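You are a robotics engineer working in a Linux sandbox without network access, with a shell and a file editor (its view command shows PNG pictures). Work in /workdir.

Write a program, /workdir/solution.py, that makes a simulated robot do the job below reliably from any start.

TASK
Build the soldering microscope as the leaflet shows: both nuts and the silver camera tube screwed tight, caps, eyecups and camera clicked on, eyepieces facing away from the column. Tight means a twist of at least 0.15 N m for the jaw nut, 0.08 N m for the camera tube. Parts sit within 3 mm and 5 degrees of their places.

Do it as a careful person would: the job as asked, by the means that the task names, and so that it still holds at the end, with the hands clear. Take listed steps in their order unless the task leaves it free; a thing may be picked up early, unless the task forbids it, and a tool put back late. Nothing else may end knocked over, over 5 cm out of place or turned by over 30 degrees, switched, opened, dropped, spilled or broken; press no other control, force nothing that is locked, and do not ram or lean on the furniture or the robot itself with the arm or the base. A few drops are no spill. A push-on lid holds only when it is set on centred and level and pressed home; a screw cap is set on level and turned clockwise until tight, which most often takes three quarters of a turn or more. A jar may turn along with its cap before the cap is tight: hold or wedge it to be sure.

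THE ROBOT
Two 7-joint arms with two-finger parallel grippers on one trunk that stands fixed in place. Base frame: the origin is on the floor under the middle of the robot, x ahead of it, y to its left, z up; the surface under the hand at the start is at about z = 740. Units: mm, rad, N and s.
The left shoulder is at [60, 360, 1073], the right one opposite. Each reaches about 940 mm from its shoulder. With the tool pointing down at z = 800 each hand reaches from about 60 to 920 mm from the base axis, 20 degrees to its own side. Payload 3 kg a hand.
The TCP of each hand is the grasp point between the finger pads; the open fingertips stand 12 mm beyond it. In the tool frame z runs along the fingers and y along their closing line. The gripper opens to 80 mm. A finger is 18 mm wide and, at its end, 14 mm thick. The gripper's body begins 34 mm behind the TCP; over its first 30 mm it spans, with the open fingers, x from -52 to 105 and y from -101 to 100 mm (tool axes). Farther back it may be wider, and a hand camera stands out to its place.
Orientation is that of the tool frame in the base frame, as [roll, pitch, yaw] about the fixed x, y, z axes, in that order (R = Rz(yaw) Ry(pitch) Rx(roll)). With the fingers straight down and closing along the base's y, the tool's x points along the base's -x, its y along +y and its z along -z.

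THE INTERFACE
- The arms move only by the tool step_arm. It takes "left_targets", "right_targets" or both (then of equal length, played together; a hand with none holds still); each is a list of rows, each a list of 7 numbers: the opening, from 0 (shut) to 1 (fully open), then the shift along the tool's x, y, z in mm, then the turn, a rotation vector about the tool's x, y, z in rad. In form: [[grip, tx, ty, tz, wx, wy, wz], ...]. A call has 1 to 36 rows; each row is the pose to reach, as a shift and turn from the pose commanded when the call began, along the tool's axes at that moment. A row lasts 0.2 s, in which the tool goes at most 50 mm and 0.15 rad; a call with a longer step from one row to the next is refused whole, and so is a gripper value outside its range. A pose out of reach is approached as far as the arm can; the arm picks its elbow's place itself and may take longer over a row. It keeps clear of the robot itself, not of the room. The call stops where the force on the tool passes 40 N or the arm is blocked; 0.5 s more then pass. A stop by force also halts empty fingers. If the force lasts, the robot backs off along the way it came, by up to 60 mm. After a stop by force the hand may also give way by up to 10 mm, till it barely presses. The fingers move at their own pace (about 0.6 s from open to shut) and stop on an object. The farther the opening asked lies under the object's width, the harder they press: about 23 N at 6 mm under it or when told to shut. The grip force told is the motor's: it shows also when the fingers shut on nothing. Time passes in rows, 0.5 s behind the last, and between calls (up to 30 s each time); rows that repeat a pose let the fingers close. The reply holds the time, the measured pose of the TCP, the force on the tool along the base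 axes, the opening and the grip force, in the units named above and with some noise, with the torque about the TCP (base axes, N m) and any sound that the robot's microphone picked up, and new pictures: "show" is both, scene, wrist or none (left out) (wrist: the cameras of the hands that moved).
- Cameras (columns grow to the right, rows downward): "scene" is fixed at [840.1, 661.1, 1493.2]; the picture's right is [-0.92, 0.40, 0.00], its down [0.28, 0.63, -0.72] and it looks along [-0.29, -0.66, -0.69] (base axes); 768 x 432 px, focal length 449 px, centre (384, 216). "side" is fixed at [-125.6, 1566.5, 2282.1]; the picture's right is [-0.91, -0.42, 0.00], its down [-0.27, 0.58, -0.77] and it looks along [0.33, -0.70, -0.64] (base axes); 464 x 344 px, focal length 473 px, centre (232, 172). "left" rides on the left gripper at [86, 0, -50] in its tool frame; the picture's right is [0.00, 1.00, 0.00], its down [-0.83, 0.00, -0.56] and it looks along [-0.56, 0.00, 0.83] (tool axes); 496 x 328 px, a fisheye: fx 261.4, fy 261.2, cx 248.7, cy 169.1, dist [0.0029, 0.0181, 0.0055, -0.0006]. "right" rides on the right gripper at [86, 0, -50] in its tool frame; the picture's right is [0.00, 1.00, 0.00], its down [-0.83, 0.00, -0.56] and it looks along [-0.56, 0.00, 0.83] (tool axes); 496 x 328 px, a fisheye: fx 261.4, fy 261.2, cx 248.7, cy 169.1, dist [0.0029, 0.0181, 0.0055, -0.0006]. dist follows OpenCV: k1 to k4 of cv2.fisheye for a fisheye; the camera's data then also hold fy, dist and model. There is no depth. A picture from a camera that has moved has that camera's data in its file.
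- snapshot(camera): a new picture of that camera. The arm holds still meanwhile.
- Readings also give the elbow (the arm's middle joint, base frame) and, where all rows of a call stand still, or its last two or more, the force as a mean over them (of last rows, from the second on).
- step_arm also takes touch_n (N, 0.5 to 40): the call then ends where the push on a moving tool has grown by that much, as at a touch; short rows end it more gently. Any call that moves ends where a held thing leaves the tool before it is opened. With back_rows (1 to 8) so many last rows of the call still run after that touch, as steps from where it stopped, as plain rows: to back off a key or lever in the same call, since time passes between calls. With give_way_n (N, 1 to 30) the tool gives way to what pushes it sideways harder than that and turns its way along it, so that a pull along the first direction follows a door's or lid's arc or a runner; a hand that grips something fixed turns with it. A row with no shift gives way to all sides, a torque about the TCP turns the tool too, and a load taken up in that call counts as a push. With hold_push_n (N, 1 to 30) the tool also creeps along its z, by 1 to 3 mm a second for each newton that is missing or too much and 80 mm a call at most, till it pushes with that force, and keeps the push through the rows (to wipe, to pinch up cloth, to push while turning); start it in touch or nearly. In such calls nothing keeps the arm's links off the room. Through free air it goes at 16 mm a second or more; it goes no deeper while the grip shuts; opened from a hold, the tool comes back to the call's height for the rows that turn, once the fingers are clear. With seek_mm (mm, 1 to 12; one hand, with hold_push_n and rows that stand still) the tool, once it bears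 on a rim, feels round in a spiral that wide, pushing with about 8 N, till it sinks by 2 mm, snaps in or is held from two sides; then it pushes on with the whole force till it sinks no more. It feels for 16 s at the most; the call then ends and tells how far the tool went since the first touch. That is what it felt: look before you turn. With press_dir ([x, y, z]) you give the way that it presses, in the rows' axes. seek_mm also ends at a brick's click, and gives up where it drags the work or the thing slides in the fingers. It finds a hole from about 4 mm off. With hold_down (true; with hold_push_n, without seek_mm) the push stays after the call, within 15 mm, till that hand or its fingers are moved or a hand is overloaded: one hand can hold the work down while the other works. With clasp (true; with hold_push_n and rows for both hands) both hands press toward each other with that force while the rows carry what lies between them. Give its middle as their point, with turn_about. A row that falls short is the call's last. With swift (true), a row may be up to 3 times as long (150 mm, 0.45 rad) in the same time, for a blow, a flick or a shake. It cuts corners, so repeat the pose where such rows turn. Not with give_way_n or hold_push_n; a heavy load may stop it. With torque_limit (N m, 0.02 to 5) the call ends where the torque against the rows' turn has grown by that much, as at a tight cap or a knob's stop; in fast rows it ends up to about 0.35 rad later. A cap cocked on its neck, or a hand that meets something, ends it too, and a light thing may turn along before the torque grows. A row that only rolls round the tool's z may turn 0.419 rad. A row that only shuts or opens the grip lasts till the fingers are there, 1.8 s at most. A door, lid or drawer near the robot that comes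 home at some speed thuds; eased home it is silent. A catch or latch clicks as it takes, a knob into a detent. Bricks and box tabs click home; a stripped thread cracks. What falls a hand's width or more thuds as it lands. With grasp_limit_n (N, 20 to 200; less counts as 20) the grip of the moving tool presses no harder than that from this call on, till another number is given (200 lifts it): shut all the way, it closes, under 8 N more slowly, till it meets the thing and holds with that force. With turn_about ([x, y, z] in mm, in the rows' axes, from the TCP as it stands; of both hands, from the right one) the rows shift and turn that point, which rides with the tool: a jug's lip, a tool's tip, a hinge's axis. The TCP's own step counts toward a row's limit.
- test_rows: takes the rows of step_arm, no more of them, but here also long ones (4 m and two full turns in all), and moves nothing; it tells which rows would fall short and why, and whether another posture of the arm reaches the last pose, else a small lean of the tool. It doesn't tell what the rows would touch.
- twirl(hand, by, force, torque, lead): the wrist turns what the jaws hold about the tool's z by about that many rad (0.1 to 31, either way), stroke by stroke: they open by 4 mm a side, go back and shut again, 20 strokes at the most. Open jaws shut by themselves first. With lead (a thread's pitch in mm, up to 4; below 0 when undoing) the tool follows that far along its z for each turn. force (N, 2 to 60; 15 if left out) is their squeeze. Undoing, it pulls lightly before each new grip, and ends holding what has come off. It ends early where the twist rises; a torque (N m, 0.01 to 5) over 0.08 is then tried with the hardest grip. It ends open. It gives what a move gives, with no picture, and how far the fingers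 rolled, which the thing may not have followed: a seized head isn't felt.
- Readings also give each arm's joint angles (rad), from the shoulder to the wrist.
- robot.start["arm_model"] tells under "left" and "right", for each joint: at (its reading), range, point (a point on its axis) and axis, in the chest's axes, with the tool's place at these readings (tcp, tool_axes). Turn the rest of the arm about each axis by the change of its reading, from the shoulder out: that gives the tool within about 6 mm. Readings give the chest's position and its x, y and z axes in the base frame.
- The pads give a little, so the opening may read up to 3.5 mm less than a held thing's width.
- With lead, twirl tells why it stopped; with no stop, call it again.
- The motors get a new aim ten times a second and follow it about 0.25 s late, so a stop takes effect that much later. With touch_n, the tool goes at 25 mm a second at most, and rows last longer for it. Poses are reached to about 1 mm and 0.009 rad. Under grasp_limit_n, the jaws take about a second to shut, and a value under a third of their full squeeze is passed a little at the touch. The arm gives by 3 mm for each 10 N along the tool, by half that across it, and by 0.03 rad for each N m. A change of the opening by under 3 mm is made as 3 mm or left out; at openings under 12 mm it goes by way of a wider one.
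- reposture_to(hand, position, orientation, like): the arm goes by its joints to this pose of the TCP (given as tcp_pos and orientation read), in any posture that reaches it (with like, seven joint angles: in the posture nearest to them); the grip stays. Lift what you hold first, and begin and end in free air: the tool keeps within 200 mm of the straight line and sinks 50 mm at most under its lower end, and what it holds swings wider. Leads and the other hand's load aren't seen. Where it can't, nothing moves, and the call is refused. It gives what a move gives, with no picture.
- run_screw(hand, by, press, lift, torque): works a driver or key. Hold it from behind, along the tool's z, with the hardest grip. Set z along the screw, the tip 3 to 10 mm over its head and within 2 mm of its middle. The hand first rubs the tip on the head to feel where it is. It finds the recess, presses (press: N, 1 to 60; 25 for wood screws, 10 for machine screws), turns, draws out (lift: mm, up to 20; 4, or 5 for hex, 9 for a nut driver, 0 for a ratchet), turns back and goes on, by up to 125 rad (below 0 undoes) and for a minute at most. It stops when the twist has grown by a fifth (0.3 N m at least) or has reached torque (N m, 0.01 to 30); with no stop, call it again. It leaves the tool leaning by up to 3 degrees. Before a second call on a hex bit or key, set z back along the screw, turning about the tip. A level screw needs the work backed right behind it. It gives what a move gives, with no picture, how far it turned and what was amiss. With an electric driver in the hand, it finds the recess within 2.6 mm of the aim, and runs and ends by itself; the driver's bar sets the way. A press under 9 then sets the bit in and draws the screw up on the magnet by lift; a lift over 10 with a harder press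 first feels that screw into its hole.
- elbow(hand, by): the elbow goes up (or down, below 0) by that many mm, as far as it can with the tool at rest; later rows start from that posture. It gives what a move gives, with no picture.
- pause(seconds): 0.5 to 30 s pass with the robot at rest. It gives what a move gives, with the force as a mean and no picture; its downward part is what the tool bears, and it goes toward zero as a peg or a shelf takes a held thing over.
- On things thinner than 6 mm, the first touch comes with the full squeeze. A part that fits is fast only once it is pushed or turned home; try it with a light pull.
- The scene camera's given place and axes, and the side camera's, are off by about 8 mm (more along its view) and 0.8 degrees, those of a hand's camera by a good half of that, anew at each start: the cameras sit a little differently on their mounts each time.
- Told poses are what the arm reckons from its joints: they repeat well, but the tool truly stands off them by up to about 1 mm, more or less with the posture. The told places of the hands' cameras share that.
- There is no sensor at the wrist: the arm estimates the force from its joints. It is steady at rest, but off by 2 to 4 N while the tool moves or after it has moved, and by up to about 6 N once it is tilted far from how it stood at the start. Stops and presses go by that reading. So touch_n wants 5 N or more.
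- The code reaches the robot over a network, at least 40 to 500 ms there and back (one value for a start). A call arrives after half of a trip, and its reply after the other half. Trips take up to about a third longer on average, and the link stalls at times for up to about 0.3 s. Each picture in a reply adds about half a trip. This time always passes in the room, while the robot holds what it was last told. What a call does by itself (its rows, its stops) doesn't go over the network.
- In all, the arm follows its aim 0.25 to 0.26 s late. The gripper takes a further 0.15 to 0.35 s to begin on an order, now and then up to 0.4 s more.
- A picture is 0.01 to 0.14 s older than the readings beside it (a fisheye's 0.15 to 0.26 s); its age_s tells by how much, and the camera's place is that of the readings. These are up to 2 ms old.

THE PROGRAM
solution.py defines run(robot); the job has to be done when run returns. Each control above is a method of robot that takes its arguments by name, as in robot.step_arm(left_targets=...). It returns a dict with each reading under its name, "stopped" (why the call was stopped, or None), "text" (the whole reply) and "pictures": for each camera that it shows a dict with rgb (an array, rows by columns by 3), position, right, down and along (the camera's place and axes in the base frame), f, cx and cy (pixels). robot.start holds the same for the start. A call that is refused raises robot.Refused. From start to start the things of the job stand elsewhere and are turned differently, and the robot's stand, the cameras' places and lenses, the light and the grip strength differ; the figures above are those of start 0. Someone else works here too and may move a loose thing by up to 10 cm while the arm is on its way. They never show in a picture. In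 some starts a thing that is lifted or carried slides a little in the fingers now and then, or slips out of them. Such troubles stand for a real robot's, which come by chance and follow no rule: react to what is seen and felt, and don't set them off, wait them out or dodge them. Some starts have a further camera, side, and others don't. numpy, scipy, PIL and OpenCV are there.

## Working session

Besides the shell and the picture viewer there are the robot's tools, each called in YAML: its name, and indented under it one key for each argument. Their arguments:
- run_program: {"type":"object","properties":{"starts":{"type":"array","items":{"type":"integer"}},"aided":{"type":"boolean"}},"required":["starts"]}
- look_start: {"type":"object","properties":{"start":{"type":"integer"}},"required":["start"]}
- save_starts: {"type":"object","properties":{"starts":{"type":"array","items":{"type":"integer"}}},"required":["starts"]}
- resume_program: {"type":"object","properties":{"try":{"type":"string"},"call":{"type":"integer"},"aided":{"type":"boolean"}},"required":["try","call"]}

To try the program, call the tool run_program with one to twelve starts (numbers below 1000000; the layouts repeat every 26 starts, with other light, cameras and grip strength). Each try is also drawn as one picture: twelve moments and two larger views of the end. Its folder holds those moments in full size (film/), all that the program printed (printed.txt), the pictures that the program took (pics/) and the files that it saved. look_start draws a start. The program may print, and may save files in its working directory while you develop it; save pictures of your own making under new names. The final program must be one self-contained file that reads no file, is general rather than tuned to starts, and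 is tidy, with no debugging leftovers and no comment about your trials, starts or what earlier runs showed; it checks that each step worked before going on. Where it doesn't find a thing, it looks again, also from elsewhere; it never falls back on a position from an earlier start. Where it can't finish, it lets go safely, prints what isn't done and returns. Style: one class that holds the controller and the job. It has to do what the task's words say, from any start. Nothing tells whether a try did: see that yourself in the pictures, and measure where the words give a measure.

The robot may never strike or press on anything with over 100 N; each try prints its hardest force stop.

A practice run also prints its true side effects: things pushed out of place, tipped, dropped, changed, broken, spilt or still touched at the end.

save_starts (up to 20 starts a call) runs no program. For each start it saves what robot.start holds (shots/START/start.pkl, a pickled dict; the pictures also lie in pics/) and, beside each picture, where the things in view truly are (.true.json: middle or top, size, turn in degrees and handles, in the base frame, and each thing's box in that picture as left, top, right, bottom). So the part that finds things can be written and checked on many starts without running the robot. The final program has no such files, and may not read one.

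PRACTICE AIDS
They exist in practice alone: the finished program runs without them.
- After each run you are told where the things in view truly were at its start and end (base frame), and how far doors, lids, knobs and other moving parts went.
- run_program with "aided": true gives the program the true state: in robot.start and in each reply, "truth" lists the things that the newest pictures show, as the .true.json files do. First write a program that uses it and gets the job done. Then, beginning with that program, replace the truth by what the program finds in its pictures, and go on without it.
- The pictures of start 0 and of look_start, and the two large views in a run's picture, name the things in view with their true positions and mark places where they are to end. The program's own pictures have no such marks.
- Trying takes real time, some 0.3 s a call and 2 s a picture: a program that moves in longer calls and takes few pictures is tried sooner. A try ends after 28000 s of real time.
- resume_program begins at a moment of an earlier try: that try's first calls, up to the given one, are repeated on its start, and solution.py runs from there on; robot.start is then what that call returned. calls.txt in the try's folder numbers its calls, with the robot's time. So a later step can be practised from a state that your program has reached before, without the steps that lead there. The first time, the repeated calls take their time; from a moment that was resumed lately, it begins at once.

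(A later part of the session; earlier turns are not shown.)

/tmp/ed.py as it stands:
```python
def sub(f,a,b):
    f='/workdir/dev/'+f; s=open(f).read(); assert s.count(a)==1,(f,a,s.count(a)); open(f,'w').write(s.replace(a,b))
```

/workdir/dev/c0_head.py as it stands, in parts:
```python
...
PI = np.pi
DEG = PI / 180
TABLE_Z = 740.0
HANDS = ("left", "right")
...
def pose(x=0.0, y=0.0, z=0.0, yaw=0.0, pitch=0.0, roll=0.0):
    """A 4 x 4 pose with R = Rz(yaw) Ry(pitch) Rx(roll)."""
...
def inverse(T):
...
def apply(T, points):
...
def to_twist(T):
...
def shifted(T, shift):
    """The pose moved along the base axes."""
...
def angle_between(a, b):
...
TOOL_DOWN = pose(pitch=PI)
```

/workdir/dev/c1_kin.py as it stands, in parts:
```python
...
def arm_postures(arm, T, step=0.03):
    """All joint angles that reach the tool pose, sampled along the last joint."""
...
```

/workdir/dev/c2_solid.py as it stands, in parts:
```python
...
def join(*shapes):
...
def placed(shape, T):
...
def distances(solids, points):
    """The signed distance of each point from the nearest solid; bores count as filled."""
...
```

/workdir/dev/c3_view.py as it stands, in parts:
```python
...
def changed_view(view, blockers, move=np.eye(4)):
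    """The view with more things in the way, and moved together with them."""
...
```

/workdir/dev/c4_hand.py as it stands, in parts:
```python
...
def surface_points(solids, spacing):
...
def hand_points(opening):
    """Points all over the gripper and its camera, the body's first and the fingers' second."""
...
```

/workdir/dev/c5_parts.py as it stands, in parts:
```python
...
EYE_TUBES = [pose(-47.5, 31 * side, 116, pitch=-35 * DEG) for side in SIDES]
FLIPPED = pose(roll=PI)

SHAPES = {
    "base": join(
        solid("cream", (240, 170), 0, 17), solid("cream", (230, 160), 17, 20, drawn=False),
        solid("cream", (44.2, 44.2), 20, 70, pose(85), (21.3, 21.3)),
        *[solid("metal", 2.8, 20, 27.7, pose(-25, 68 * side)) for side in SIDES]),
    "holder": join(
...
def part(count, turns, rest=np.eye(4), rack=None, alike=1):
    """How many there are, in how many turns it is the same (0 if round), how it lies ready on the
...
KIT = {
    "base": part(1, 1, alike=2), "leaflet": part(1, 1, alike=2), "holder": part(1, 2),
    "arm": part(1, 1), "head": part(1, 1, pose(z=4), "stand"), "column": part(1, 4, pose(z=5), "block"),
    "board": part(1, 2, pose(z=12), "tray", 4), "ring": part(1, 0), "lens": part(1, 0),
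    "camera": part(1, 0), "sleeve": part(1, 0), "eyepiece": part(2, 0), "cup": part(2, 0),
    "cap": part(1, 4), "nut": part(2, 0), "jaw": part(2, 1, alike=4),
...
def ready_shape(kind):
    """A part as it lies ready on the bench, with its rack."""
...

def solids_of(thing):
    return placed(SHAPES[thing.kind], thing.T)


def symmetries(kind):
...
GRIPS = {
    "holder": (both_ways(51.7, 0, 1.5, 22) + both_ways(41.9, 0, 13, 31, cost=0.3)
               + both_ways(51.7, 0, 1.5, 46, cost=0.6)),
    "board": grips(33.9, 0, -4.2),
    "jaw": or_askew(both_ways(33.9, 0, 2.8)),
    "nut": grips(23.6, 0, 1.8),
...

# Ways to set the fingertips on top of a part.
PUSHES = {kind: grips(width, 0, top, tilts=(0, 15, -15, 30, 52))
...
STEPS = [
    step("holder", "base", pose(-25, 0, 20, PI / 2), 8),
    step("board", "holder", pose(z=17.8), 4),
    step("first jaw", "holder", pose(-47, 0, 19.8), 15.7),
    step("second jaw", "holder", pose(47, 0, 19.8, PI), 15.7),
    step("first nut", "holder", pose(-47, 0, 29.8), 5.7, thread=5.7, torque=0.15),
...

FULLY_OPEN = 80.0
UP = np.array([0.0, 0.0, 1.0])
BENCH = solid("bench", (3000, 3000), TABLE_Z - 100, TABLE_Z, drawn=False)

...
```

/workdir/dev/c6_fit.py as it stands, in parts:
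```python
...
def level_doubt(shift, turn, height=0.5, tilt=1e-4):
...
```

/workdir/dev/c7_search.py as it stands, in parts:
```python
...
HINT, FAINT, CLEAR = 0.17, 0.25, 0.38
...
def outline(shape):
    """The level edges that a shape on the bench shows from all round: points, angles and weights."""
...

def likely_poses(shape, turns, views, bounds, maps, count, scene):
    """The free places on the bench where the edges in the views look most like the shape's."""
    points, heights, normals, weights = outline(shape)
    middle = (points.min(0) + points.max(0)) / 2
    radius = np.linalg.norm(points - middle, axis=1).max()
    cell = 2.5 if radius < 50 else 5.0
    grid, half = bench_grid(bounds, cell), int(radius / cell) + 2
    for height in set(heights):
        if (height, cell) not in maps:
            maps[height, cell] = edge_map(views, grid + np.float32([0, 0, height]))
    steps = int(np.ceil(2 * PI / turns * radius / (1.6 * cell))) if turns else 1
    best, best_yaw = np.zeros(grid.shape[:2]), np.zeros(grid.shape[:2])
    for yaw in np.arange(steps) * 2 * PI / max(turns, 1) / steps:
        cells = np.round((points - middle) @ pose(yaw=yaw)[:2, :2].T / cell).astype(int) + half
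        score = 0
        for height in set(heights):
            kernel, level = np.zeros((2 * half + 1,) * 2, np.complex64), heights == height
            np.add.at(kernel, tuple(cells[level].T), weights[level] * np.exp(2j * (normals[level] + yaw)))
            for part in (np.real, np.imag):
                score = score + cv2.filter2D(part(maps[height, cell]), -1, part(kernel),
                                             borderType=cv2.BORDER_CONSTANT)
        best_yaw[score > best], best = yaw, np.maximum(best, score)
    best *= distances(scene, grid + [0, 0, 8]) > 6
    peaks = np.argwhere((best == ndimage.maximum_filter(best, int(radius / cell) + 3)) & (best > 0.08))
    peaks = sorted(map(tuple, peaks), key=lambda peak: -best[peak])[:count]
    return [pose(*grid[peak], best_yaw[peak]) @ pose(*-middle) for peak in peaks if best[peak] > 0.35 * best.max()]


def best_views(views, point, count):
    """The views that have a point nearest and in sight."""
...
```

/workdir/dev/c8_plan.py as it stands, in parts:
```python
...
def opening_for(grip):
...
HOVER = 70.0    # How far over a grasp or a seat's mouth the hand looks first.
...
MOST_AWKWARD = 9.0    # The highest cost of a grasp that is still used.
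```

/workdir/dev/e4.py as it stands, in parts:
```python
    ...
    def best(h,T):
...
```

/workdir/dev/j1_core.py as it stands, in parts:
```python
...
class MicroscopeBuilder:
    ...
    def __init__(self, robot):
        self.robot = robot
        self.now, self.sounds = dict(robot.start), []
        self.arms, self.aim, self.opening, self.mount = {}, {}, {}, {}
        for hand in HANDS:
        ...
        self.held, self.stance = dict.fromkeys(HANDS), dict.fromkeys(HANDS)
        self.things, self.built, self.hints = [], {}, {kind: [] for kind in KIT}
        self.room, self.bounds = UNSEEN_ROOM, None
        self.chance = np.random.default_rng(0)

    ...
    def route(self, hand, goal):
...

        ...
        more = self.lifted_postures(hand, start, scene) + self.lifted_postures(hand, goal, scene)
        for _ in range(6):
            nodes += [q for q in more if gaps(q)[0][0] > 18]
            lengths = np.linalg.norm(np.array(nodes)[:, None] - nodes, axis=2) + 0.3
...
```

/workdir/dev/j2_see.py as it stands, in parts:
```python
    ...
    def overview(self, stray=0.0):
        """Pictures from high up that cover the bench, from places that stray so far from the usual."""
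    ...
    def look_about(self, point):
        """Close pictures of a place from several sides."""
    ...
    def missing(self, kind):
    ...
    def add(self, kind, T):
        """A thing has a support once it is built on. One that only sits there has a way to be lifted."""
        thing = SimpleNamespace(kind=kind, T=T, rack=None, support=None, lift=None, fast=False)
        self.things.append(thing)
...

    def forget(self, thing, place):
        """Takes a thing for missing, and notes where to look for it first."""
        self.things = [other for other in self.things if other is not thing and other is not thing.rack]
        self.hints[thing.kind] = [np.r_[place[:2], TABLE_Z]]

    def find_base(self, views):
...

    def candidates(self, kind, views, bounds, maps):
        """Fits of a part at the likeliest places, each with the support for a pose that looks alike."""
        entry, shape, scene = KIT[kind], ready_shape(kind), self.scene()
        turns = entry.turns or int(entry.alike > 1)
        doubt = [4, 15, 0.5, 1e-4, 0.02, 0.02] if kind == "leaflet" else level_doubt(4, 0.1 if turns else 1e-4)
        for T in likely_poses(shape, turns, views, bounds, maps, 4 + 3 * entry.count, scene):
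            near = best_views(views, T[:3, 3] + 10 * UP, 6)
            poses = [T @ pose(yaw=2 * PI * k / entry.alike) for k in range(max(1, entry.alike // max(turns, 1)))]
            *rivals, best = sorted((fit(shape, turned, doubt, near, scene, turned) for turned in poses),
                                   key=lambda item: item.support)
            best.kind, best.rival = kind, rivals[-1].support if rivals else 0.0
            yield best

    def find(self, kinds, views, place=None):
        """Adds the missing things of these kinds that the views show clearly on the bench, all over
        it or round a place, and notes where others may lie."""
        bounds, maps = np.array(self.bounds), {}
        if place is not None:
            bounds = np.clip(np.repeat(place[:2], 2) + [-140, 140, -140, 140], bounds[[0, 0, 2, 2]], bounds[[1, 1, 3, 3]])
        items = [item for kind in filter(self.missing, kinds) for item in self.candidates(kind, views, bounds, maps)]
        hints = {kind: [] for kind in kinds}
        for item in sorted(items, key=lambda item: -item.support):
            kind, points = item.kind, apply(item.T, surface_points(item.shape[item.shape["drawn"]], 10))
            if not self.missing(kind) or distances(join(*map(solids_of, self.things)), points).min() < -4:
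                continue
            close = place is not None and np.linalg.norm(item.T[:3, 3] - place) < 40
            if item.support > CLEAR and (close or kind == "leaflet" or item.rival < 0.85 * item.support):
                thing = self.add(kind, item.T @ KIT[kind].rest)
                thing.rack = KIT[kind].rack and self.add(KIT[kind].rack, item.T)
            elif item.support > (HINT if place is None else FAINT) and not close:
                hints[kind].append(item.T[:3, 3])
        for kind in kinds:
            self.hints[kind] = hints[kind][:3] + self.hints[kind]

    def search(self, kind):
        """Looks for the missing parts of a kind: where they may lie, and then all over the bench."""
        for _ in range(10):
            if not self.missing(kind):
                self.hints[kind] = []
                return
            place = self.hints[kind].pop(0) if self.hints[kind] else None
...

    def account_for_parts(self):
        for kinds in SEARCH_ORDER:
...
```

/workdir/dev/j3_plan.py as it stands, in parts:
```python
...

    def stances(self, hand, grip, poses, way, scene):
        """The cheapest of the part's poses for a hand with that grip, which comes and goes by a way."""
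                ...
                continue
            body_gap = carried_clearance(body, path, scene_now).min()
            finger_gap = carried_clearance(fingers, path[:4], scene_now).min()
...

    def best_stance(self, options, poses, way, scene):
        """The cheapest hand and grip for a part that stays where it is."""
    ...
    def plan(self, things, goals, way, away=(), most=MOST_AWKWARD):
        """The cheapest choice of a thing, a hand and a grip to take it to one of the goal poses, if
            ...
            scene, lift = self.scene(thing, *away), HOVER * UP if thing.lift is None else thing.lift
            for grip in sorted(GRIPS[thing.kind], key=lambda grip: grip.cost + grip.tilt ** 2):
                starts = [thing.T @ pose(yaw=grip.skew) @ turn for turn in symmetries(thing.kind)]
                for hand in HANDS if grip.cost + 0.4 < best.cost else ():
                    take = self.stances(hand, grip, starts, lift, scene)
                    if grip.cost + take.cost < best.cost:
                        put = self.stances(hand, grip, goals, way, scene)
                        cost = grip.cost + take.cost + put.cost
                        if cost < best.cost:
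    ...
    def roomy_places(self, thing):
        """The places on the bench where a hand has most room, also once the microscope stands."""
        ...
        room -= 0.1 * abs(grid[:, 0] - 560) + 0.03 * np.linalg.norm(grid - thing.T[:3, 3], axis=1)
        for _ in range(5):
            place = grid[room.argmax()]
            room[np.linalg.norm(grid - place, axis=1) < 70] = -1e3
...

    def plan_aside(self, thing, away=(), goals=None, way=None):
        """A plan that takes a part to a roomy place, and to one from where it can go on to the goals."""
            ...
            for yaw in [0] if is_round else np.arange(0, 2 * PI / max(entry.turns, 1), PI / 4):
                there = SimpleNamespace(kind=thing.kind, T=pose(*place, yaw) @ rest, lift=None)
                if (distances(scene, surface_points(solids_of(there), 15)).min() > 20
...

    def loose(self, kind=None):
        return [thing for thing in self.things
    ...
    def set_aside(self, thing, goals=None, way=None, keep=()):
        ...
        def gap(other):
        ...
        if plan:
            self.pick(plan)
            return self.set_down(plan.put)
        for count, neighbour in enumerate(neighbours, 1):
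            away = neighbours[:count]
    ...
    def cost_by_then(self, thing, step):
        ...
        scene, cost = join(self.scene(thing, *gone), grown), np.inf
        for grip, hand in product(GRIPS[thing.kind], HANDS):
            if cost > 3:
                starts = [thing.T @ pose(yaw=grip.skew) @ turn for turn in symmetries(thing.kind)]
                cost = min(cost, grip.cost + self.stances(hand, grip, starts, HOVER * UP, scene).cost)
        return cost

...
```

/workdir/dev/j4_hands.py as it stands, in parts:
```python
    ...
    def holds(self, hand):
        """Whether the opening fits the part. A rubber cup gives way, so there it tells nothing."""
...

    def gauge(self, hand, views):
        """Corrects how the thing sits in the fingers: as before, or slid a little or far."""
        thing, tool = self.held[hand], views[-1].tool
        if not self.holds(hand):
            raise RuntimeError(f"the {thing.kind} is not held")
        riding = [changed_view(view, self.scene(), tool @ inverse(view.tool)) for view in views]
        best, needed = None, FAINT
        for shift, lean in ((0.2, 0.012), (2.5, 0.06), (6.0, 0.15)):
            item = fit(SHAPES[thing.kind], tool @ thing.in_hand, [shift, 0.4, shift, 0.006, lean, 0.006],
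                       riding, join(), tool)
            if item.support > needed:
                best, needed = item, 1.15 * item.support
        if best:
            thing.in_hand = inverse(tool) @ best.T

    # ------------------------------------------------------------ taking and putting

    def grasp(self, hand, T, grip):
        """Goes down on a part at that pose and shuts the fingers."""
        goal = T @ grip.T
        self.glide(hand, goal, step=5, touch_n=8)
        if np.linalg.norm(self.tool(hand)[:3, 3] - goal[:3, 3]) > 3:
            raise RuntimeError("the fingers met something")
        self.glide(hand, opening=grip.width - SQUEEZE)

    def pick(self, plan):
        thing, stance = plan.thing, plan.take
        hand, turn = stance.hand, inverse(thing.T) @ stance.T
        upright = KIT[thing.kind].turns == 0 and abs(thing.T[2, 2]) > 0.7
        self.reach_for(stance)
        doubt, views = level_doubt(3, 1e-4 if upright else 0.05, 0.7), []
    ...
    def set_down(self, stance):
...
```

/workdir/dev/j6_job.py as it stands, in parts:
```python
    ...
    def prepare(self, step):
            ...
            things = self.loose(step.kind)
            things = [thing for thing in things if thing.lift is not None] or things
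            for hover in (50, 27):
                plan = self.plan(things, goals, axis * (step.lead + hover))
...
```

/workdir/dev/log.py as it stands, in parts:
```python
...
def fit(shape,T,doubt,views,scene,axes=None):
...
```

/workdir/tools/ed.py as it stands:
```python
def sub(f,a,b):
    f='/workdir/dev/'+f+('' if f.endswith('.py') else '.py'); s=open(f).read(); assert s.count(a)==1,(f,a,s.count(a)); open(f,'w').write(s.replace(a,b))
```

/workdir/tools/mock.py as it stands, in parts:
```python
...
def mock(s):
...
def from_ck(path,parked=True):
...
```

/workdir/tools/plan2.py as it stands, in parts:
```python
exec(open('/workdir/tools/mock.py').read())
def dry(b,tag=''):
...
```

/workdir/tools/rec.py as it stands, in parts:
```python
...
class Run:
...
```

```bash
cd /workdir; mkdir -p bak; cp -r dev bak/dev_031; cat > /tmp/e1.py <<'EOF'
exec(open('/workdir/tools/ed.py').read())
# ---- parts that have fallen
sub('c5_parts','''def solids_of(thing):''','''def lie(kind, down=None):
    """A part on the bench: ready, or fallen so that this direction of its own points down."""
    entry = KIT[kind]
    if down is None:
        return SimpleNamespace(shape=ready_shape(kind), rest=entry.rest, rack=entry.rack, fallen=False,
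                               turns=entry.turns or int(entry.alike > 1), alike=entry.alike)
    rest = pose(pitch=angle_between(down, FOOT)) @ pose(yaw=-np.arctan2(down[1], down[0]))
    points = apply(rest, surface_points(SHAPES[kind], 4))
    rest = shifted(rest, -np.r_[(points.min(0) + points.max(0))[:2] / 2, points[:, 2].min()])
    shape = placed(SHAPES[kind], rest)
    shape["drawn"] = True
    turns, alike = (entry.turns, entry.alike) if down in (FOOT, TOP) else (1, 2)
    return SimpleNamespace(shape=shape, rest=rest, rack=None, fallen=True, turns=turns, alike=alike)


def solids_of(thing):''')
sub('c5_parts','''FLIPPED = pose(roll=PI)
''','''FOOT, TOP, FLANK = (0, 0, -1), (0, 0, 1), (1, 0, 0)
''')
sub('c5_parts','''# Ways to set the fingertips on top of a part.''','''

def all_round(width, z, x=0.0, yaws=(0.0,)):
    """Ways to hold a part at (x, z) from every side, with the pads' middle or nearer their tips."""
    return [SimpleNamespace(T=pose(x, 0, z, yaw) @ TOOL_DOWN @ pose(pitch=tilt) @ pose(z=-back),
                            width=width, tilt=tilt, cost=back / 6, skew=0.0)
            for yaw, tilt, back in product(yaws, np.arange(-120, 121, 15) * DEG, (0, 5, 9))]


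# The directions that may point down once a part has fallen, and further ways to hold it then.
FALLS = {
    "board": ([FOOT], all_round(33.9, 3.8)),
    "jaw": ([(-1, 0, 0), TOP], all_round(33.9, 5, yaws=(0, PI))),
    "nut": ([FLANK, TOP], all_round(23.6, 9)),
    "column": ([FLANK, FOOT], all_round(20, 115)),
    "sleeve": ([FLANK], all_round(36.2, 42)),
    "arm": ([(-0.31, 0, 0.95), (0.1, 0.84, -0.53), (0.1, -0.84, -0.53)], all_round(31.8, 7, -66, (0, PI))),
    "cap": ([FLANK, TOP], all_round(27.6, 9)),
    "ring": ([(0.99, 0, -0.14), TOP], all_round(59.1, 32) + all_round(52.2, 15)),
    "lens": ([(0.95, 0, -0.3), TOP], all_round(51.7, 25)),
    "head": ([(-0.94, 0, -0.35), (0.34, 0.92, -0.19), (0.34, -0.92, -0.19), (0.98, 0, -0.21), FOOT],
             all_round(54, 80, 8, (0, PI)) + all_round(57, 46, yaws=np.arange(12) * PI / 6)),
    "tube": ([FOOT], []),
    "camera": ([FLANK, (0.73, 0, -0.68), TOP], all_round(43.7, 23)),
    "eyepiece": ([FLANK, TOP], all_round(29.1, 31)),
    "cup": ([(0.98, 0, -0.2), TOP], all_round(35.9, 13)),
}


def grips_for(thing):
    return GRIPS[thing.kind] + (FALLS[thing.kind][1] if thing.fallen else [])


# Ways to set the fingertips on top of a part.''')
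sub('c7_search','''def likely_poses(shape, turns, views, bounds, maps, count, scene):
    """The free places on the bench where the edges in the views look most like the shape's."""
    points, heights, normals, weights = outline(shape)''','''def likely_poses(shape, turns, views, bounds, maps, count, scene, floor=0):
    """The free places on a floor that high over the bench where the edges look most like the shape's."""
    points, heights, normals, weights = outline(shape)
    heights = heights + floor''')
sub('c7_search','''    best *= distances(scene, grid + [0, 0, 8]) > 6
''','''    grid = grid + floor * UP
    best *= (distances(scene, grid + 8 * UP) > 6) & (distances(scene, grid - UP) < 0)
''')
sub('j1_core','''        self.things, self.built, self.hints = [], {}, {kind: [] for kind in KIT}
''','''        self.things, self.built, self.hints, self.lost = [], {}, {kind: [] for kind in KIT}, set()
''')
sub('j2_see','''        thing = SimpleNamespace(kind=kind, T=T, rack=None, support=None, lift=None, fast=False)''',
'''        thing = SimpleNamespace(kind=kind, T=T, support=None, lift=None, fast=False, fallen=False)''')
sub('j2_see','''        self.things = [other for other in self.things if other is not thing and other is not thing.rack]
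        self.hints[thing.kind] = [np.r_[place[:2], TABLE_Z]]
''','''        self.things = [other for other in self.things if other is not thing]
        self.hints[thing.kind] = [np.r_[place[:2], TABLE_Z]]
        self.lost.add(thing.kind)

    def racks(self, kind):
        return [thing for thing in self.things if thing.kind == KIT[kind].rack]
''')
s=open('/workdir/dev/j2_see.py').read()
a=s.index('    def candidates('); b=s.index('    def account_for_parts(')
s=s[:a]+'''    def candidates(self, kind, views, bounds, maps):
        """Fits of a part at the likeliest places, each with the support for a pose that looks alike.

        A part that was lost may have fallen over, or onto the base.
        """
        lost = kind in self.lost
        downs = FALLS[kind][0] if lost and kind in FALLS else []
        for way, floor in product([lie(kind, down) for down in [None, *downs]], (0, PLATE_TOP) if lost else (0,)):
            scene = self.scene(*self.racks(kind)) if way.rack else self.scene()
            doubt = level_doubt(4, 0.1 if way.turns else 1e-4, *((1.5, 0.04) if way.fallen else ()))
            doubt = [4, 15, 0.5, 1e-4, 0.02, 0.02] if kind == "leaflet" else doubt
            count = 2 if floor else 4 if lost else 4 + 3 * KIT[kind].count
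            for T in likely_poses(way.shape, way.turns, views, bounds, maps, count, scene, floor):
                near = best_views(views, T[:3, 3] + 10 * UP, 6)
                poses = [T @ pose(yaw=2 * PI * k / way.alike) for k in range(max(1, way.alike // max(way.turns, 1)))]
                *rivals, best = sorted((fit(way.shape, turned, doubt, near, scene, turned) for turned in poses),
                                       key=lambda item: item.support)
                best.kind, best.way, best.rival = kind, way, rivals[-1].support if rivals else 0.0
                yield best

    def find(self, kinds, views, place=None):
        """Adds the missing things of these kinds that the views show clearly on the bench, all over
        it or round a place, and notes where others may lie."""
        bounds, maps = np.array(self.bounds), {}
        if place is not None:
            bounds = np.clip(np.repeat(place[:2], 2) + [-160, 160, -160, 160], bounds[[0, 0, 2, 2]], bounds[[1, 1, 3, 3]])
        items = [item for kind in filter(self.missing, kinds) for item in self.candidates(kind, views, bounds, maps)]
        hints = {kind: [] for kind in kinds}
        for item in sorted(items, key=lambda item: -item.support * (0.92 if item.way.fallen else 1)):
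            kind, spot = item.kind, item.T[:3, 3] * [1, 1, 0] + TABLE_Z * UP
            others = [thing for thing in self.things if thing.kind != item.way.rack]
            points = apply(item.T, surface_points(item.shape[item.shape["drawn"]], 10))
            if not self.missing(kind) or distances(join(*map(solids_of, others)), points).min() < -4:
                continue
            close = place is not None and np.linalg.norm(spot - place) < 40
            plain = kind == "leaflet" or item.rival < 0.85 * item.support and kind not in self.lost
            if item.support > CLEAR and (close or plain):
                self.things = others
                self.add(kind, item.T @ item.way.rest).fallen = item.way.fallen
                if item.way.rack:
                    self.add(item.way.rack, item.T)
            elif (item.support > (HINT if place is None else FAINT) and not close
                  and all(np.linalg.norm(spot - hint) > 30 for hint in hints[kind])):
                hints[kind].append(spot)
        for kind in kinds:
            self.hints[kind] = hints[kind][:3] + self.hints[kind]

    def search(self, kind):
        """Looks for the missing parts of a kind: where they may lie, and then all over the bench."""
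        for _ in range(16):
            if not self.missing(kind):
                self.hints[kind] = []
                return
            place = self.hints[kind].pop(0) if self.hints[kind] else None
            views = self.overview(40) if place is None else self.look_about(place)
            if views:
                self.find([kind], views, place)
        raise LookupError(f"a {kind} is not found")

'''+s[b:]
open('/workdir/dev/j2_see.py','w').write(s)
sub('c5_parts','''FULLY_OPEN = 80.0
''','''FULLY_OPEN = 80.0
PLATE_TOP = 20
''')
EOF
python /tmp/e1.py; grep -n "FLIPPED\|\.rack" dev/[cj]*.py tools/*.py | cut -c1-150
```

```text
dev/c5_parts.py:88:    return join(placed(SHAPES[kind], entry.rest), *([SHAPES[entry.rack]] if entry.rack else []))
dev/c5_parts.py:95:        return SimpleNamespace(shape=ready_shape(kind), rest=entry.rest, rack=entry.rack, fallen=False,
dev/j2_see.py:63:        return [thing for thing in self.things if thing.kind == KIT[kind].rack]
dev/j2_see.py:85:            scene = self.scene(*self.racks(kind)) if way.rack else self.scene()
dev/j2_see.py:107:            others = [thing for thing in self.things if thing.kind != item.way.rack]
dev/j2_see.py:116:                if item.way.rack:
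dev/j2_see.py:117:                    self.add(item.way.rack, item.T)
dev/j3_plan.py:66:        rest = np.eye(4) if entry.rack else entry.rest
dev/j3_plan.py:90:                            key=lambda other: (other.rack is not None, gap(other)))
dev/j3_plan.py:105:        if thing.rack or distances(grown, thing.T[:3, 3]) > 220:
```

```bash
cd /workdir; cat > /tmp/e2.py <<'EOF'
exec(open('/workdir/tools/ed.py').read())
sub('j2_see','''                best.kind, best.way, best.rival = kind, way, rivals[-1].support if rivals else 0.0
''','''                best.kind, best.way, best.rival = kind, way, rivals[-1].support if rivals else 0.0
                if lost and way.rack:
                    rack = placed(SHAPES[way.rack], best.T)
                    if fit(SHAPES[kind], best.T @ way.rest, level_doubt(1, 0.02), near, join(scene, rack)).support < FAINT:
                        continue
''')
s=open('/workdir/dev/j3_plan.py').read()
a=s.index('    def stances('); b=s.index('    def best_stance(')
s=s[:a]+'''    def stances(self, hand, grip, poses, way, scene, shape=join()):
        """The cheapest of the part's poses for a hand with that grip, which comes and goes by a way.

        The part's shape is given where it may itself be in the way of the open hand.
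        """
        body, fingers = hand_points(opening_for(grip))
        best = SimpleNamespace(cost=np.inf)
        for T in poses:
            tool = T @ grip.T
            lowest = min(apply(tool, body)[:, 2].min(), apply(tool, fingers)[:, 2].min())
            if tool[2, 2] > 0.3 or lowest < TABLE_Z or not len(arm_postures(self.arms[hand], tool, 0.1)):
                continue
            path = np.array([shifted(tool, way * share) for share in (0, 0.07, 0.2, 0.45, 0.7, 1)])
            scene_now = join(scene, self.arms[hand].pedestal, placed(shape, T))
'''+s[s.index('            body_gap = '):]
open('/workdir/dev/j3_plan.py','w').write(s)
sub('j3_plan','''            for grip in sorted(GRIPS[thing.kind], key=lambda grip: grip.cost + grip.tilt ** 2):
                starts = [thing.T @ pose(yaw=grip.skew) @ turn for turn in symmetries(thing.kind)]
                for hand in HANDS if grip.cost + 0.4 < best.cost else ():
                    take = self.stances(hand, grip, starts, lift, scene)
                    if grip.cost + take.cost < best.cost:
                        put = self.stances(hand, grip, goals, way, scene)
''','''            shape = SHAPES[thing.kind] if thing.fallen else join()
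            for grip in sorted(grips_for(thing), key=lambda grip: grip.cost + grip.tilt ** 2):
                starts = grasp_poses(thing, grip)
                for hand in HANDS if grip.cost + 0.4 < best.cost else ():
                    take = self.stances(hand, grip, starts, lift, scene, shape)
                    if grip.cost + take.cost < best.cost:
                        put = self.stances(hand, grip, goals, way, scene, shape)
''')
sub('j3_plan','''T=pose(*place, yaw) @ rest, lift=None)''','''T=pose(*place, yaw) @ rest, lift=None, fallen=False)''')
sub('j3_plan','''key=lambda other: (other.rack is not None, gap(other)))''','''key=lambda other: (other.kind == "column", gap(other)))''')
sub('j3_plan','''        if thing.rack or distances''','''        if KIT[thing.kind].rack or distances''')
sub('j3_plan','''        for grip, hand in product(GRIPS[thing.kind], HANDS):
            if cost > 3:
                starts = [thing.T @ pose(yaw=grip.skew) @ turn for turn in symmetries(thing.kind)]
                cost = min(cost, grip.cost + self.stances(hand, grip, starts, HOVER * UP, scene).cost)
''','''        for grip, hand in product(GRIPS[thing.kind], HANDS):
            if cost > 3:
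                cost = min(cost, grip.cost + self.stances(hand, grip, grasp_poses(thing, grip), HOVER * UP, scene).cost)
''')
sub('c5_parts','''

# Ways to set the fingertips on top of a part.''','''

def grasp_poses(thing, grip):
    """The poses of a part that are all the same to a grip. A round part on its side is taken level."""
    T = thing.T @ pose(yaw=grip.skew)
    if not KIT[thing.kind].turns and abs(T[2, 2]) < 0.9:
        T = T @ pose(yaw=np.arctan2(T[2, 1], T[2, 0]))
    return [T @ turn for turn in symmetries(thing.kind)]


# Ways to set the fingertips on top of a part.''')
EOF
python /tmp/e2.py; cat tools/core.py; cat > tools/feas.py <<'EOF'
# offline: can a fallen part be brought to its seat (direct) or stood up (aside)?
import sys
exec(open('/workdir/tools/mock.py').read())
run=sys.argv[1]; rng=np.random.default_rng(int(sys.argv[2]))
for st in STEPS:
    if st.kind not in FALLS or st.name.startswith('second') or (len(sys.argv)>3 and st.kind not in sys.argv[3:]): continue
    for down in FALLS[st.kind][0]:
        out=[]; t0=time.time()
        for k in range(3):
            b=from_ck(f'/workdir/runs/{run}/ck_{st.name.replace(" ","_")}.pkl')
            for t in b.things: t.fallen=False
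            t=b.loose(st.kind)[0]; w=lie(st.kind,down); old=t.T[:3,3].copy()
            for _ in range(200):
                t.T=pose(*(old[:2]+rng.normal(0,60,2)),TABLE_Z,rng.uniform(0,7))@w.rest
                if distances(b.scene(t)[1:],surface_points(solids_of(t),10)).min()>5 and t.T[0,3]>b.bounds[0]: break
            t.fallen=True; goal=b.built[st.support].T@st.seat; goals=[goal@u for u in symmetries(st.kind)]
            p=b.plan([t],goals,goal[:3,2]*(st.lead+50)) or b.plan([t],goals,goal[:3,2]*(st.lead+27)); q=b.plan_aside(t)
            f=lambda p:f'{p.cost:.1f}@{p.take.grip.tilt/DEG:.0f}' if p else '-'
            out.append(f'{f(p)}/{f(q)}')
        print(st.kind,down,' '.join(out),round(time.time()-t0),flush=True)
EOF
export OMP_NUM_THREADS=1 OPENBLAS_NUM_THREADS=1; (timeout 550 python tools/feas.py 031_start21 0 board jaw nut column sleeve arm cap > /tmp/f1.txt 2>&1 &) ; timeout 550 python tools/feas.py 031_start21 0 ring lens tube camera eyepiece cup head; cat /tmp/f1.txt
```

```text
import glob,pickle,json,sys,time,os
for f in sorted(glob.glob('/workdir/dev/c[0-8]_*.py')): exec(compile(open(f).read(),f,'exec'))
np.set_printoptions(precision=2,suppress=True,linewidth=170)
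def overlay(view,solids,others,centre,half,s,edges=None,gain=1.0,all_=False,label=''):
    u=project(view,np.array(centre,float))
    M=np.array([[s,0,s*(half-u[0])],[0,s,s*(half-u[1])]])
    o=cv2.warpAffine(view.image[...,::-1],M,(int(2*half*s),)*2,flags=cv2.INTER_CUBIC)
    o=(255*np.clip(o*gain/np.percentile(view.image,97),0,1)**0.8).astype(np.uint8).copy()
    if solids is not None and len(solids):
        eye=view.T[:3,3]
        if all_:
            P,_,_=edge_points(solids,eye,1.5); k=cast(join(solids,others,view.blockers),eye,unit(P-eye))[0]>np.linalg.norm(P-eye,axis=1)-1; uv=project(view,P[k])
        else: uv=visible_edges(view,solids,others).pixels
        for p in uv: cv2.circle(o,tuple(np.round(((p-u+half)*s)*16).astype(int).tolist()),10,(0,255,0),-1,cv2.LINE_AA,4)
    o=cv2.rotate(o,cv2.ROTATE_180)
    cv2.putText(o,label,(2,14),cv2.FONT_HERSHEY_SIMPLEX,0.5,(0,255,255),1)
    return o
def grid(ims,cols,out):
    ims=list(ims)
    while len(ims)%cols: ims.append(ims[0]*0)
    cv2.imwrite(out,np.vstack([np.hstack(ims[i:i+cols]) for i in range(0,len(ims),cols)]))
ring (0.99, 0, -0.14) -/- -/- -/- 50
ring (0, 0, 1) -/- -/- -/- 9
lens (0.95, 0, -0.3) 2.2@60/2.8@60 5.2@-30/5.0@-30 6.7@-75/- 44
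lens (0, 0, 1) -/- -/- -/- 3
head (-0.94, 0, -0.35) 5.2@30/- -/- -/- 12
head (0.34, 0.92, -0.19) -/- -/- -/- 12
head (0.34, -0.92, -0.19) -/- -/- -/- 11
head (0.98, 0, -0.21) -/- -/- -/- 14
head (0, 0, -1) 4.9@0/- -/- 1.0@0/- 24
tube (0, 0, -1) 0.2@0/- 0.2@0/- 0.2@0/- 31
camera (1, 0, 0) 2.7@-45/5.9@60 2.8@-45/5.7@60 2.8@-45/5.7@60 29
camera (0.73, 0, -0.68) 0.7@-15/0.8@-15 1.2@-30/1.4@30 0.9@-30/1.2@30 21
camera (0, 0, 1) -/- -/- -/- 3
eyepiece (1, 0, 0) 3.9@-90/- -/- 6.0@-105/- 10
eyepiece (0, 0, 1) -/- -/- -/- 3
cup (0.98, 0, -0.2) 1.4@60/3.6@52 4.5@-75/- 1.3@60/3.6@52 26
cup (0, 0, 1) -/- -/- -/- 3
board (0, 0, -1) 3.2@0/- -/- 3.3@0/- 1
jaw (-1, 0, 0) -/- -/- -/- 7
jaw (0, 0, 1) -/- -/- -/- 4
nut (1, 0, 0) -/- 5.6@60/- 5.3@60/- 12
nut (0, 0, 1) -/- -/- -/- 3
column (1, 0, 0) -/- -/- 6.0@90/4.7@90 3
column (0, 0, -1) 0.8@0/0.7@0 0.6@0/0.5@0 1.9@45/1.8@45 4
sleeve (1, 0, 0) -/- -/- -/- 5
arm (-0.31, 0, 0.95) -/- -/- -/- 4
arm (0.1, 0.84, -0.53) -/- -/- -/- 3
arm (0.1, -0.84, -0.53) -/- -/- -/- 4
cap (1, 0, 0) 3.1@-75/- 2.5@-60/- 3.4@90/- 12
cap (0, 0, 1) -/- -/- -/- 3
```

```bash
cd /workdir; cat > tools/feas2.py <<'EOF'
import sys
exec(open('/workdir/tools/mock.py').read())
run=sys.argv[1]
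for st in STEPS:
    if st.kind not in FALLS or st.name.startswith('second') or st.kind not in sys.argv[2:]: continue
    b=from_ck(f'/workdir/runs/{run}/ck_{st.name.replace(" ","_")}.pkl')
    for t in b.things: t.fallen=False
    t=b.loose(st.kind)[0]; goal=b.built[st.support].T@st.seat; goals=[goal@u for u in symmetries(st.kind)]; sc=b.scene(t); S=SHAPES[st.kind]
    G=FALLS[st.kind][1]; place=next(b.roomy_places(t)); print(st.kind,place)
    def row(tag,poses,way):
        best={}
        for g in G:
            c=min(b.stances(h,g,poses,way,sc,S).cost for h in HANDS)+g.cost; k=round(g.tilt/DEG)
            if c<best.get(k,(99,))[0]: best[k]=(c,g.cost*6)
        print('  ',tag,' '.join(f'{k}:{c:.1f}' for k,(c,_) in sorted(best.items())),flush=True)
    row('seat',goals,goal[:3,2]*(st.lead+27))
    row('stand',[pose(*place,y)@u for y in ([0] if not KIT[st.kind].turns else np.arange(0,6.2,PI/4)) for u in symmetries(st.kind)],HOVER*UP)
    for down in FALLS[st.kind][0]:
        w=lie(st.kind,down); P=[]
        for y in np.arange(0,6.2,PI/4): P+=grasp_poses(SimpleNamespace(kind=st.kind,T=pose(*place,y)@w.rest),G[0])[::1 if KIT[st.kind].turns else 12]
        row(str(down),P,HOVER*UP)
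EOF
export OMP_NUM_THREADS=1 OPENBLAS_NUM_THREADS=1; (timeout 550 python tools/feas2.py 031_start21 jaw nut column sleeve arm cap > /tmp/f1.txt 2>&1 &) ; timeout 550 python tools/feas2.py 031_start21 ring lens camera eyepiece cup head; cat /tmp/f1.txt
```

```text
ring [ 481.97 -400.    740.  ]
   seat -15:2.9 0:1.9 15:2.9
   stand -30:0.7 -15:0.3 0:0.1 15:0.1 30:0.5 45:1.4 60:2.8
   (0.99, 0, -0.14) -120:3.6 -105:2.7 -90:2.0 -75:1.9 -60:1.7 -45:1.3 -30:1.0 -15:6.5 45:3.0 60:1.9 75:2.0 90:1.9 105:2.5 120:2.9
   (0, 0, 1) -120:6.1
lens [556.97 260.   740.  ]
   seat -90:6.5 -75:4.0 -60:3.2 -45:2.1 -30:1.4 -15:1.1 0:1.0 15:1.1 30:1.4 45:1.9 60:2.9 75:3.7 90:5.8
   stand -30:1.2 -15:0.2 0:0.1 15:0.1 30:0.4 45:0.9 60:4.3
   (0.95, 0, -0.3) -105:1.8 -90:1.4 -75:1.2 -60:1.0 -45:0.6 -30:0.6 -15:2.8 45:0.8 60:1.1 75:1.2 90:1.3 105:1.6 120:2.4
   (0, 0, 1) 
head [556.97 260.   740.  ]
   seat -30:3.2 -15:1.7 0:0.9 15:1.5 30:2.2
   stand -60:3.6 -45:3.0 -30:2.2 -15:1.5 0:0.9 15:1.5 30:2.2 45:2.8 60:3.4 75:3.8 90:6.6
   (-0.94, 0, -0.35) -120:4.1 -105:2.7 -90:2.0 -75:2.4 -60:2.6 -45:2.5 -30:2.1 -15:2.0 0:3.5 30:2.2 45:2.6 60:2.6 75:2.4 90:2.0 105:2.6 120:3.5
   (0.34, 0.92, -0.19) -105:3.2 -90:5.0 90:4.9 105:2.7 120:3.5
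   (0.34, -0.92, -0.19) -105:3.2 -90:5.0 90:4.9 105:2.7 120:3.5
   (0.98, 0, -0.21) -105:2.6 -90:3.4 90:3.5 105:2.5 120:3.3
   (0, 0, -1) -60:3.6 -45:3.0 -30:2.2 -15:1.5 0:0.9 15:1.5 30:2.2 45:2.8 60:3.4 75:3.9 90:6.6
camera [ 556.97 -250.    740.  ]
   seat -90:2.7 -75:2.3 -60:2.1 -45:1.4 -30:0.8 -15:0.3 0:0.1 15:0.3 30:0.8 45:1.4 60:2.0 75:2.3 90:2.6 105:5.1
   stand -30:1.5 -15:0.4 0:0.1 15:0.3 30:0.8 45:1.4 60:5.0
   (1, 0, 0) -120:1.8 -105:1.2 -90:0.7 -75:0.9 -60:1.3 -45:1.5 -30:5.5 60:1.8 75:1.0 90:0.7 105:1.1 120:1.5
   (0.73, 0, -0.68) -75:1.3 -60:1.2 -45:0.9 -30:0.7 -15:0.5 0:0.8 15:1.8 30:0.8 45:0.9 60:1.2 75:1.1 90:1.2 105:3.2
   (0, 0, 1) 
eyepiece [ 556.97 -235.    740.  ]
   seat -105:5.0 -90:2.4 -75:2.0 -60:1.3 -45:0.9 -30:0.7 -15:0.4 0:0.2 15:0.4 30:0.6 45:0.9 60:1.2 75:1.5 90:2.2 105:3.3 120:7.1
   stand -30:0.8 -15:0.4 0:0.2 15:0.3 30:0.6 45:0.9 60:2.7
   (1, 0, 0) -120:3.2 -105:1.0 -90:0.5 -75:0.9 -60:1.2 -45:2.3 60:3.2 75:1.0 90:0.5 105:0.9 120:1.6
   (0, 0, 1) 
cup [ 556.97 -220.    740.  ]
   seat -105:5.4 -90:2.5 -75:2.0 -60:1.1 -45:0.7 -30:0.3 -15:0.2 0:0.1 15:0.1 30:0.3 45:0.6 60:1.0 75:1.7 90:2.3 105:3.7 120:7.2
   stand -30:3.4 -15:1.1 0:0.9 15:1.0 30:1.6 45:2.6
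   (0.98, 0, -0.2) -105:1.3 -90:0.3 -75:0.3 -60:0.4 -45:0.6 -30:2.1 45:4.0 60:0.5 75:0.3 90:0.3 105:0.7 120:1.2
   (0, 0, 1) 
jaw [541.97 350.   740.  ]
   seat -30:4.8 -15:2.2 0:2.2 15:2.2 30:3.9
   stand 0:2.2
   (-1, 0, 0) -120:3.6 -105:1.4 -90:1.0 -75:1.3 -60:1.8 -45:2.8 60:3.6 75:1.3 90:1.0 105:1.3 120:1.8
   (0, 0, 1) 
nut [ 481.97 -400.    740.  ]
   seat -45:3.2 -30:1.7 -15:1.2 0:0.9 15:1.3 30:1.7 45:2.4 60:3.0
   stand -30:5.1 -15:1.9 0:1.5 15:1.7 30:2.5
   (1, 0, 0) -120:3.7 -105:1.5 -90:0.9 -75:1.3 -60:1.8 -45:2.8 60:3.7 75:1.5 90:1.0 105:1.3 120:1.8
   (0, 0, 1) 
column [556.97 380.   740.  ]
   seat -90:5.6 -75:1.9 -60:3.5 45:4.5 60:4.5 75:2.1 90:3.8
   stand -90:4.4 -75:1.7 -60:3.4 45:4.3 60:4.4 75:1.7 90:2.4
   (1, 0, 0) -105:1.9 -90:1.2 -75:1.6 -60:3.0 60:4.4 75:1.7 90:1.2 105:1.6 120:3.0
   (0, 0, -1) -90:4.4 -75:1.7 -60:3.4 45:4.3 60:4.4 75:1.7 90:2.4
sleeve [556.97 380.   740.  ]
   seat -60:3.5 75:2.9 90:3.8
   stand -45:4.4 -30:2.8 -15:2.4 0:1.7 15:2.3 30:2.7 45:2.8 60:2.6 75:6.3
   (1, 0, 0) -120:2.9 -105:1.1 -90:0.3 -75:1.1 -60:1.9 -45:2.9 60:2.4 75:1.1 90:0.3 105:1.1 120:2.7
arm [556.97 275.   740.  ]
   seat -30:3.7 -15:2.8 0:4.6 30:3.6
   stand -15:3.3 0:3.7 15:3.2
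   (-0.31, 0, 0.95) 
   (0.1, 0.84, -0.53) 
   (0.1, -0.84, -0.53) 
cap [556.97 260.   740.  ]
   seat -105:6.2 -90:2.7 -75:1.7 -60:1.2 -45:0.8 -30:0.4 -15:0.1 0:0.1 15:0.2 30:0.4 45:0.7 60:1.1 75:1.7 90:2.9 105:4.8
   stand -30:5.0 -15:1.8 0:1.5 15:1.7 30:2.5
   (1, 0, 0) -120:3.3 -105:1.0 -90:0.8 -75:1.0 -60:1.3 -45:2.4 60:3.3 75:1.0 90:0.8 105:1.0 120:1.3
   (0, 0, 1) 
```

```bash
cd /workdir; cat > /tmp/e3.py <<'EOF'
exec(open('/workdir/tools/ed.py').read())
sub('c5_parts','''rest=entry.rest, rack=entry.rack, fallen=False,''','''rest=entry.rest, rack=entry.rack, down=None,''')
sub('c5_parts','''rest=rest, rack=None, fallen=True, turns''','''rest=rest, rack=None, down=down, turns''')
sub('c5_parts','''if thing.fallen else [])''','''if thing.down else [])''')
sub('j2_see','''        """A thing has a support once it is built on. One that only sits there has a way to be lifted."""
        thing = SimpleNamespace(kind=kind, T=T, support=None, lift=None, fast=False, fallen=False)''',
'''        """A thing has a support once it is built on. One that only sits there has a way to be lifted,
        and one that has fallen a direction that points down."""
        thing = SimpleNamespace(kind=kind, T=T, support=None, lift=None, fast=False, down=None)''')
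sub('j2_see','''if way.fallen else ()))''','''if way.down else ()))''')
sub('j2_see','''(0.92 if item.way.fallen else 1)''','''(0.92 if item.way.down else 1)''')
sub('j2_see','''.fallen = item.way.fallen''','''.down = item.way.down''')
sub('j3_plan','''if thing.fallen else join()''','''if thing.down else join()''')
s=open('/workdir/dev/j3_plan.py').read()
a=s.index('    def plan_aside('); b=s.index('    def loose(')
s=s[:a]+'''    def rests(self, thing, place, down):
        """The part as it might lie at a place, in each turn for which there is room."""
        way, scene = lie(thing.kind, down), self.scene(thing)[1:]
        for yaw in np.arange(0, 2 * PI / way.turns, PI / 4) if way.turns else [0]:
            there = SimpleNamespace(kind=thing.kind, T=pose(*place, yaw) @ way.rest, lift=None, down=down)
            if distances(scene, surface_points(solids_of(there), 15)).min() > 20:
                yield there

    def plan_aside(self, thing, away=(), goals=None, way=None):
        """A plan that takes a part to a roomy place, and to one from where it can go on to the goals.

        A fallen part is stood up, or else laid so that it can be stood up or go on from there.
        """
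        def poses(things):
            return [T for there in things for T in grasp_poses(there)]

        def onward(there):
            return (there.down not in (None, FOOT) and self.plan([there], poses(standing), HOVER * UP, [thing], 6)
                    or self.plan([there], goals, way, [thing]))

        upright = [] if thing.kind in ("head", "board") else [FOOT if KIT[thing.kind].rack else None]
        for down in upright + ([thing.down] if thing.down and goals else []):
            for place in self.roomy_places(thing):
                standing = [there for first in upright for there in self.rests(thing, place, first)]
                rests = [there for there in self.rests(thing, place, down) if goals is None or onward(there)]
                plan = rests and self.plan([thing], poses(rests), HOVER * UP, away, MOST_AWKWARD + 3)
                if plan:
                    plan.put.down = down
                    return plan

'''+s[b:]
open('/workdir/dev/j3_plan.py','w').write(s)
sub('c5_parts','''def grasp_poses(thing, grip):
    """The poses of a part that are all the same to a grip. A round part on its side is taken level."""
    T = thing.T @ pose(yaw=grip.skew)''','''def grasp_poses(thing, skew=0.0):
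    """The poses of a part that are all the same to a grip. A round part on its side is taken level."""
    T = thing.T @ pose(yaw=skew)''')
sub('j3_plan','''starts = grasp_poses(thing, grip)''','''starts = grasp_poses(thing, grip.skew)''')
sub('j3_plan','''                cost = min(cost, grip.cost + self.stances(hand, grip, grasp_poses(thing, grip), HOVER * UP, scene).cost)
''','''                stance = self.stances(hand, grip, grasp_poses(thing, grip.skew), HOVER * UP, scene)
                cost = min(cost, grip.cost + stance.cost)
''')
sub('j3_plan','''            self.pick(plan)
            return self.set_down(plan.put)
''','''            return self.carry(plan)
''')
sub('j3_plan','''                    self.pick(plan)
                    self.set_down(plan.put)''','''                    self.carry(plan)''')
sub('j6_job','''            things = [thing for thing in things if thing.lift is not None] or things
''','''            things = ([thing for thing in things if thing.lift is not None]
                      or [thing for thing in things if thing.down] or things)
            plan = things[0].down not in (None, FOOT) and self.plan_aside(things[0])
            if plan:
                self.carry(plan)
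                continue
''')
sub('j6_job','''        for _ in range(5):
            self.account''','''        for _ in range(6):
            self.account''')

# ---- hands
s=open('/workdir/dev/j4_hands.py').read()
a=s.index('    def gauge('); b=s.index('    # ------------------------------------------------------------ taking')
s=s[:a]+'''    def gauge(self, hand, views):
        """Corrects how the thing sits in the fingers: as before, or slid a little or far.

        Tells whether it has slid.
        """
        thing, tool = self.held[hand], views[-1].tool
        if not self.holds(hand):
            raise RuntimeError(f"the {thing.kind} is not held")
        riding = [changed_view(view, self.scene(), tool @ inverse(view.tool)) for view in views]
        for view in riding if thing.kind == "cup" else ():
            view.focal = view.focal * [min(self.now[hand + "_grip_width"] / thing.origin.grip.width, 1), 1]
        trials = [(pose(), shift, lean, 1.15) for shift, lean in ((0.2, 0.012), (2.5, 0.06), (6.0, 0.15))]
        trials += [(pose(x, 0, z, pitch=lean), 3.0, 0.08, 1.35)
                   for x, z, lean in product((-8, 0, 8), (0, 9, 18), (-0.27, 0, 0.27))]
        best, support = None, 0.0
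        for count, (slide, shift, lean, margin) in enumerate(trials):
            if count == 3:
                near = max(support, FAINT)
            if count < 3 or near < 0.35:
                item = fit(SHAPES[thing.kind], tool @ slide @ thing.in_hand, [shift, 0.4, shift, 0.006, lean, 0.006],
                           riding if count < 3 else riding[-1:], join(), tool)
                if item.support > (max(margin * support, HINT) if count < 3 else max(margin * near, support)):
                    best, support = item, item.support
        before = thing.in_hand
        if best:
            thing.in_hand = inverse(tool) @ best.T
        slide = to_twist(inverse(before) @ thing.in_hand)
        return np.linalg.norm(slide[:3]) > 1.0 or np.linalg.norm(slide[3:]) > 0.025

'''+s[b:]
open('/workdir/dev/j4_hands.py','w').write(s)
EOF
python /tmp/e3.py; cat > tools/regauge.py <<'EOF'
# offline: far starts of the gauge on recorded views
import sys
exec(open('/workdir/tools/rec.py').read())
W={}
for n in sys.argv[1:]:
    r=Run(n); out=[]; W={}
    for l in open(r.d+'/trace.txt'):
        if l.startswith('  #') and ' w=' in l: W[int(l.split()[0][1:])]=float(l.split(' w=')[1].split()[0])
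    G=[i for i,x in enumerate(r.R) if x['who']=='gauge'][::3]
    for i in G:
        x=r.R[i]; sup=max(r.R[i+k]['support'] for k in range(3))
        if sup>0.35 and x['kind']!='cup': continue
        V=[r.view(d) for d in x['views']]; tool=x['axes']
        if x['kind']=='cup':
            for v in V: v.focal=v.focal*[min(W[x['call']]/35.9,1),1]
        near=[fit(x['shape'],x['T0'],[s,.4,s,.006,l,.006],V,join(),tool) for s,l in((.2,.012),(2.5,.06),(6,.15))]
        t0=time.time()
        far=max((fit(x['shape'],tool@pose(a,0,z,pitch=l)@inverse(tool)@x['T0'],[3,.4,3,.006,.08,.006],V[-1:],join(),tool) for a,z,l in product((-8,0,8),(0,9,18),(-.27,0,.27))),key=lambda i:i.support)
        d=to_twist(inverse(tool)@far.T@inverse(x['T0'])@tool)[[0,2,4]]*[1,1,57]; b=max(i.support for i in near)
        out.append(f"{x['kind']}{len(V)} {near[0].support:.2f}/{b:.2f}/{far.support:.2f}"+(f'{d.round().astype(int)}' if abs(d).max()>3 else '')+('!' if far.support>1.35*max(b,.25) else ''))
    print(n,round(time.time()-t0,1),'; '.join(out),flush=True)
EOF
export OMP_NUM_THREADS=1 OPENBLAS_NUM_THREADS=1; (timeout 560 python tools/regauge.py 031_start1 031_start36 > /tmp/f1.txt 2>&1 &) ; timeout 560 python tools/regauge.py 031_start13 031_start23; sleep 20; cat /tmp/f1.txt
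```

```text
031_start13 1.3 ring1 0.25/0.33/0.33; ring3 0.30/0.30/0.29; ring1 0.29/0.29/0.30; head1 0.30/0.30/0.30; head3 0.33/0.33/0.34; head1 0.34/0.34/0.34; cup1 0.53/0.54/0.54; cup3 0.63/0.63/0.61; cup1 0.17/0.53/0.45[-12  -5  18]
031_start23 1.8 cap1 0.29/0.32/0.50[-12   4  16]!; head1 0.35/0.35/0.35; head3 0.34/0.34/0.33; head1 0.35/0.35/0.35; cup1 0.45/0.48/0.48; cup3 0.51/0.52/0.53; cup1 0.35/0.43/0.44; cup1 0.52/0.55/0.55; cup3 0.55/0.56/0.58; cup1 0.29/0.38/0.38[ 3 -2  0]
031_start1 1.9 ring1 0.29/0.34/0.34; ring3 0.29/0.29/0.31; ring1 0.30/0.30/0.30; head1 0.34/0.34/0.34; camera1 0.13/0.17/0.57[ 0 15  0]!; camera3 0.14/0.18/0.54[ 0 15  0]!; camera1 0.15/0.19/0.56[ 0 15  0]!; camera3 0.15/0.18/0.55[ 0 15 -2]!; camera1 0.14/0.19/0.59[ 0 14 -2]!; camera3 0.13/0.17/0.55[ 0 15 -2]!; camera1 0.14/0.20/0.58[ 0 14 -1]!
031_start36 1.7 arm1 0.32/0.32/0.32; arm3 0.24/0.24/0.20[-6  7  2]; arm1 0.24/0.24/0.23; ring1 0.34/0.34/0.34; ring3 0.34/0.34/0.33; ring1 0.32/0.32/0.32; cup1 0.49/0.49/0.52; cup3 0.51/0.51/0.50; cup1 0.12/0.29/0.23[-2  9 19]
```

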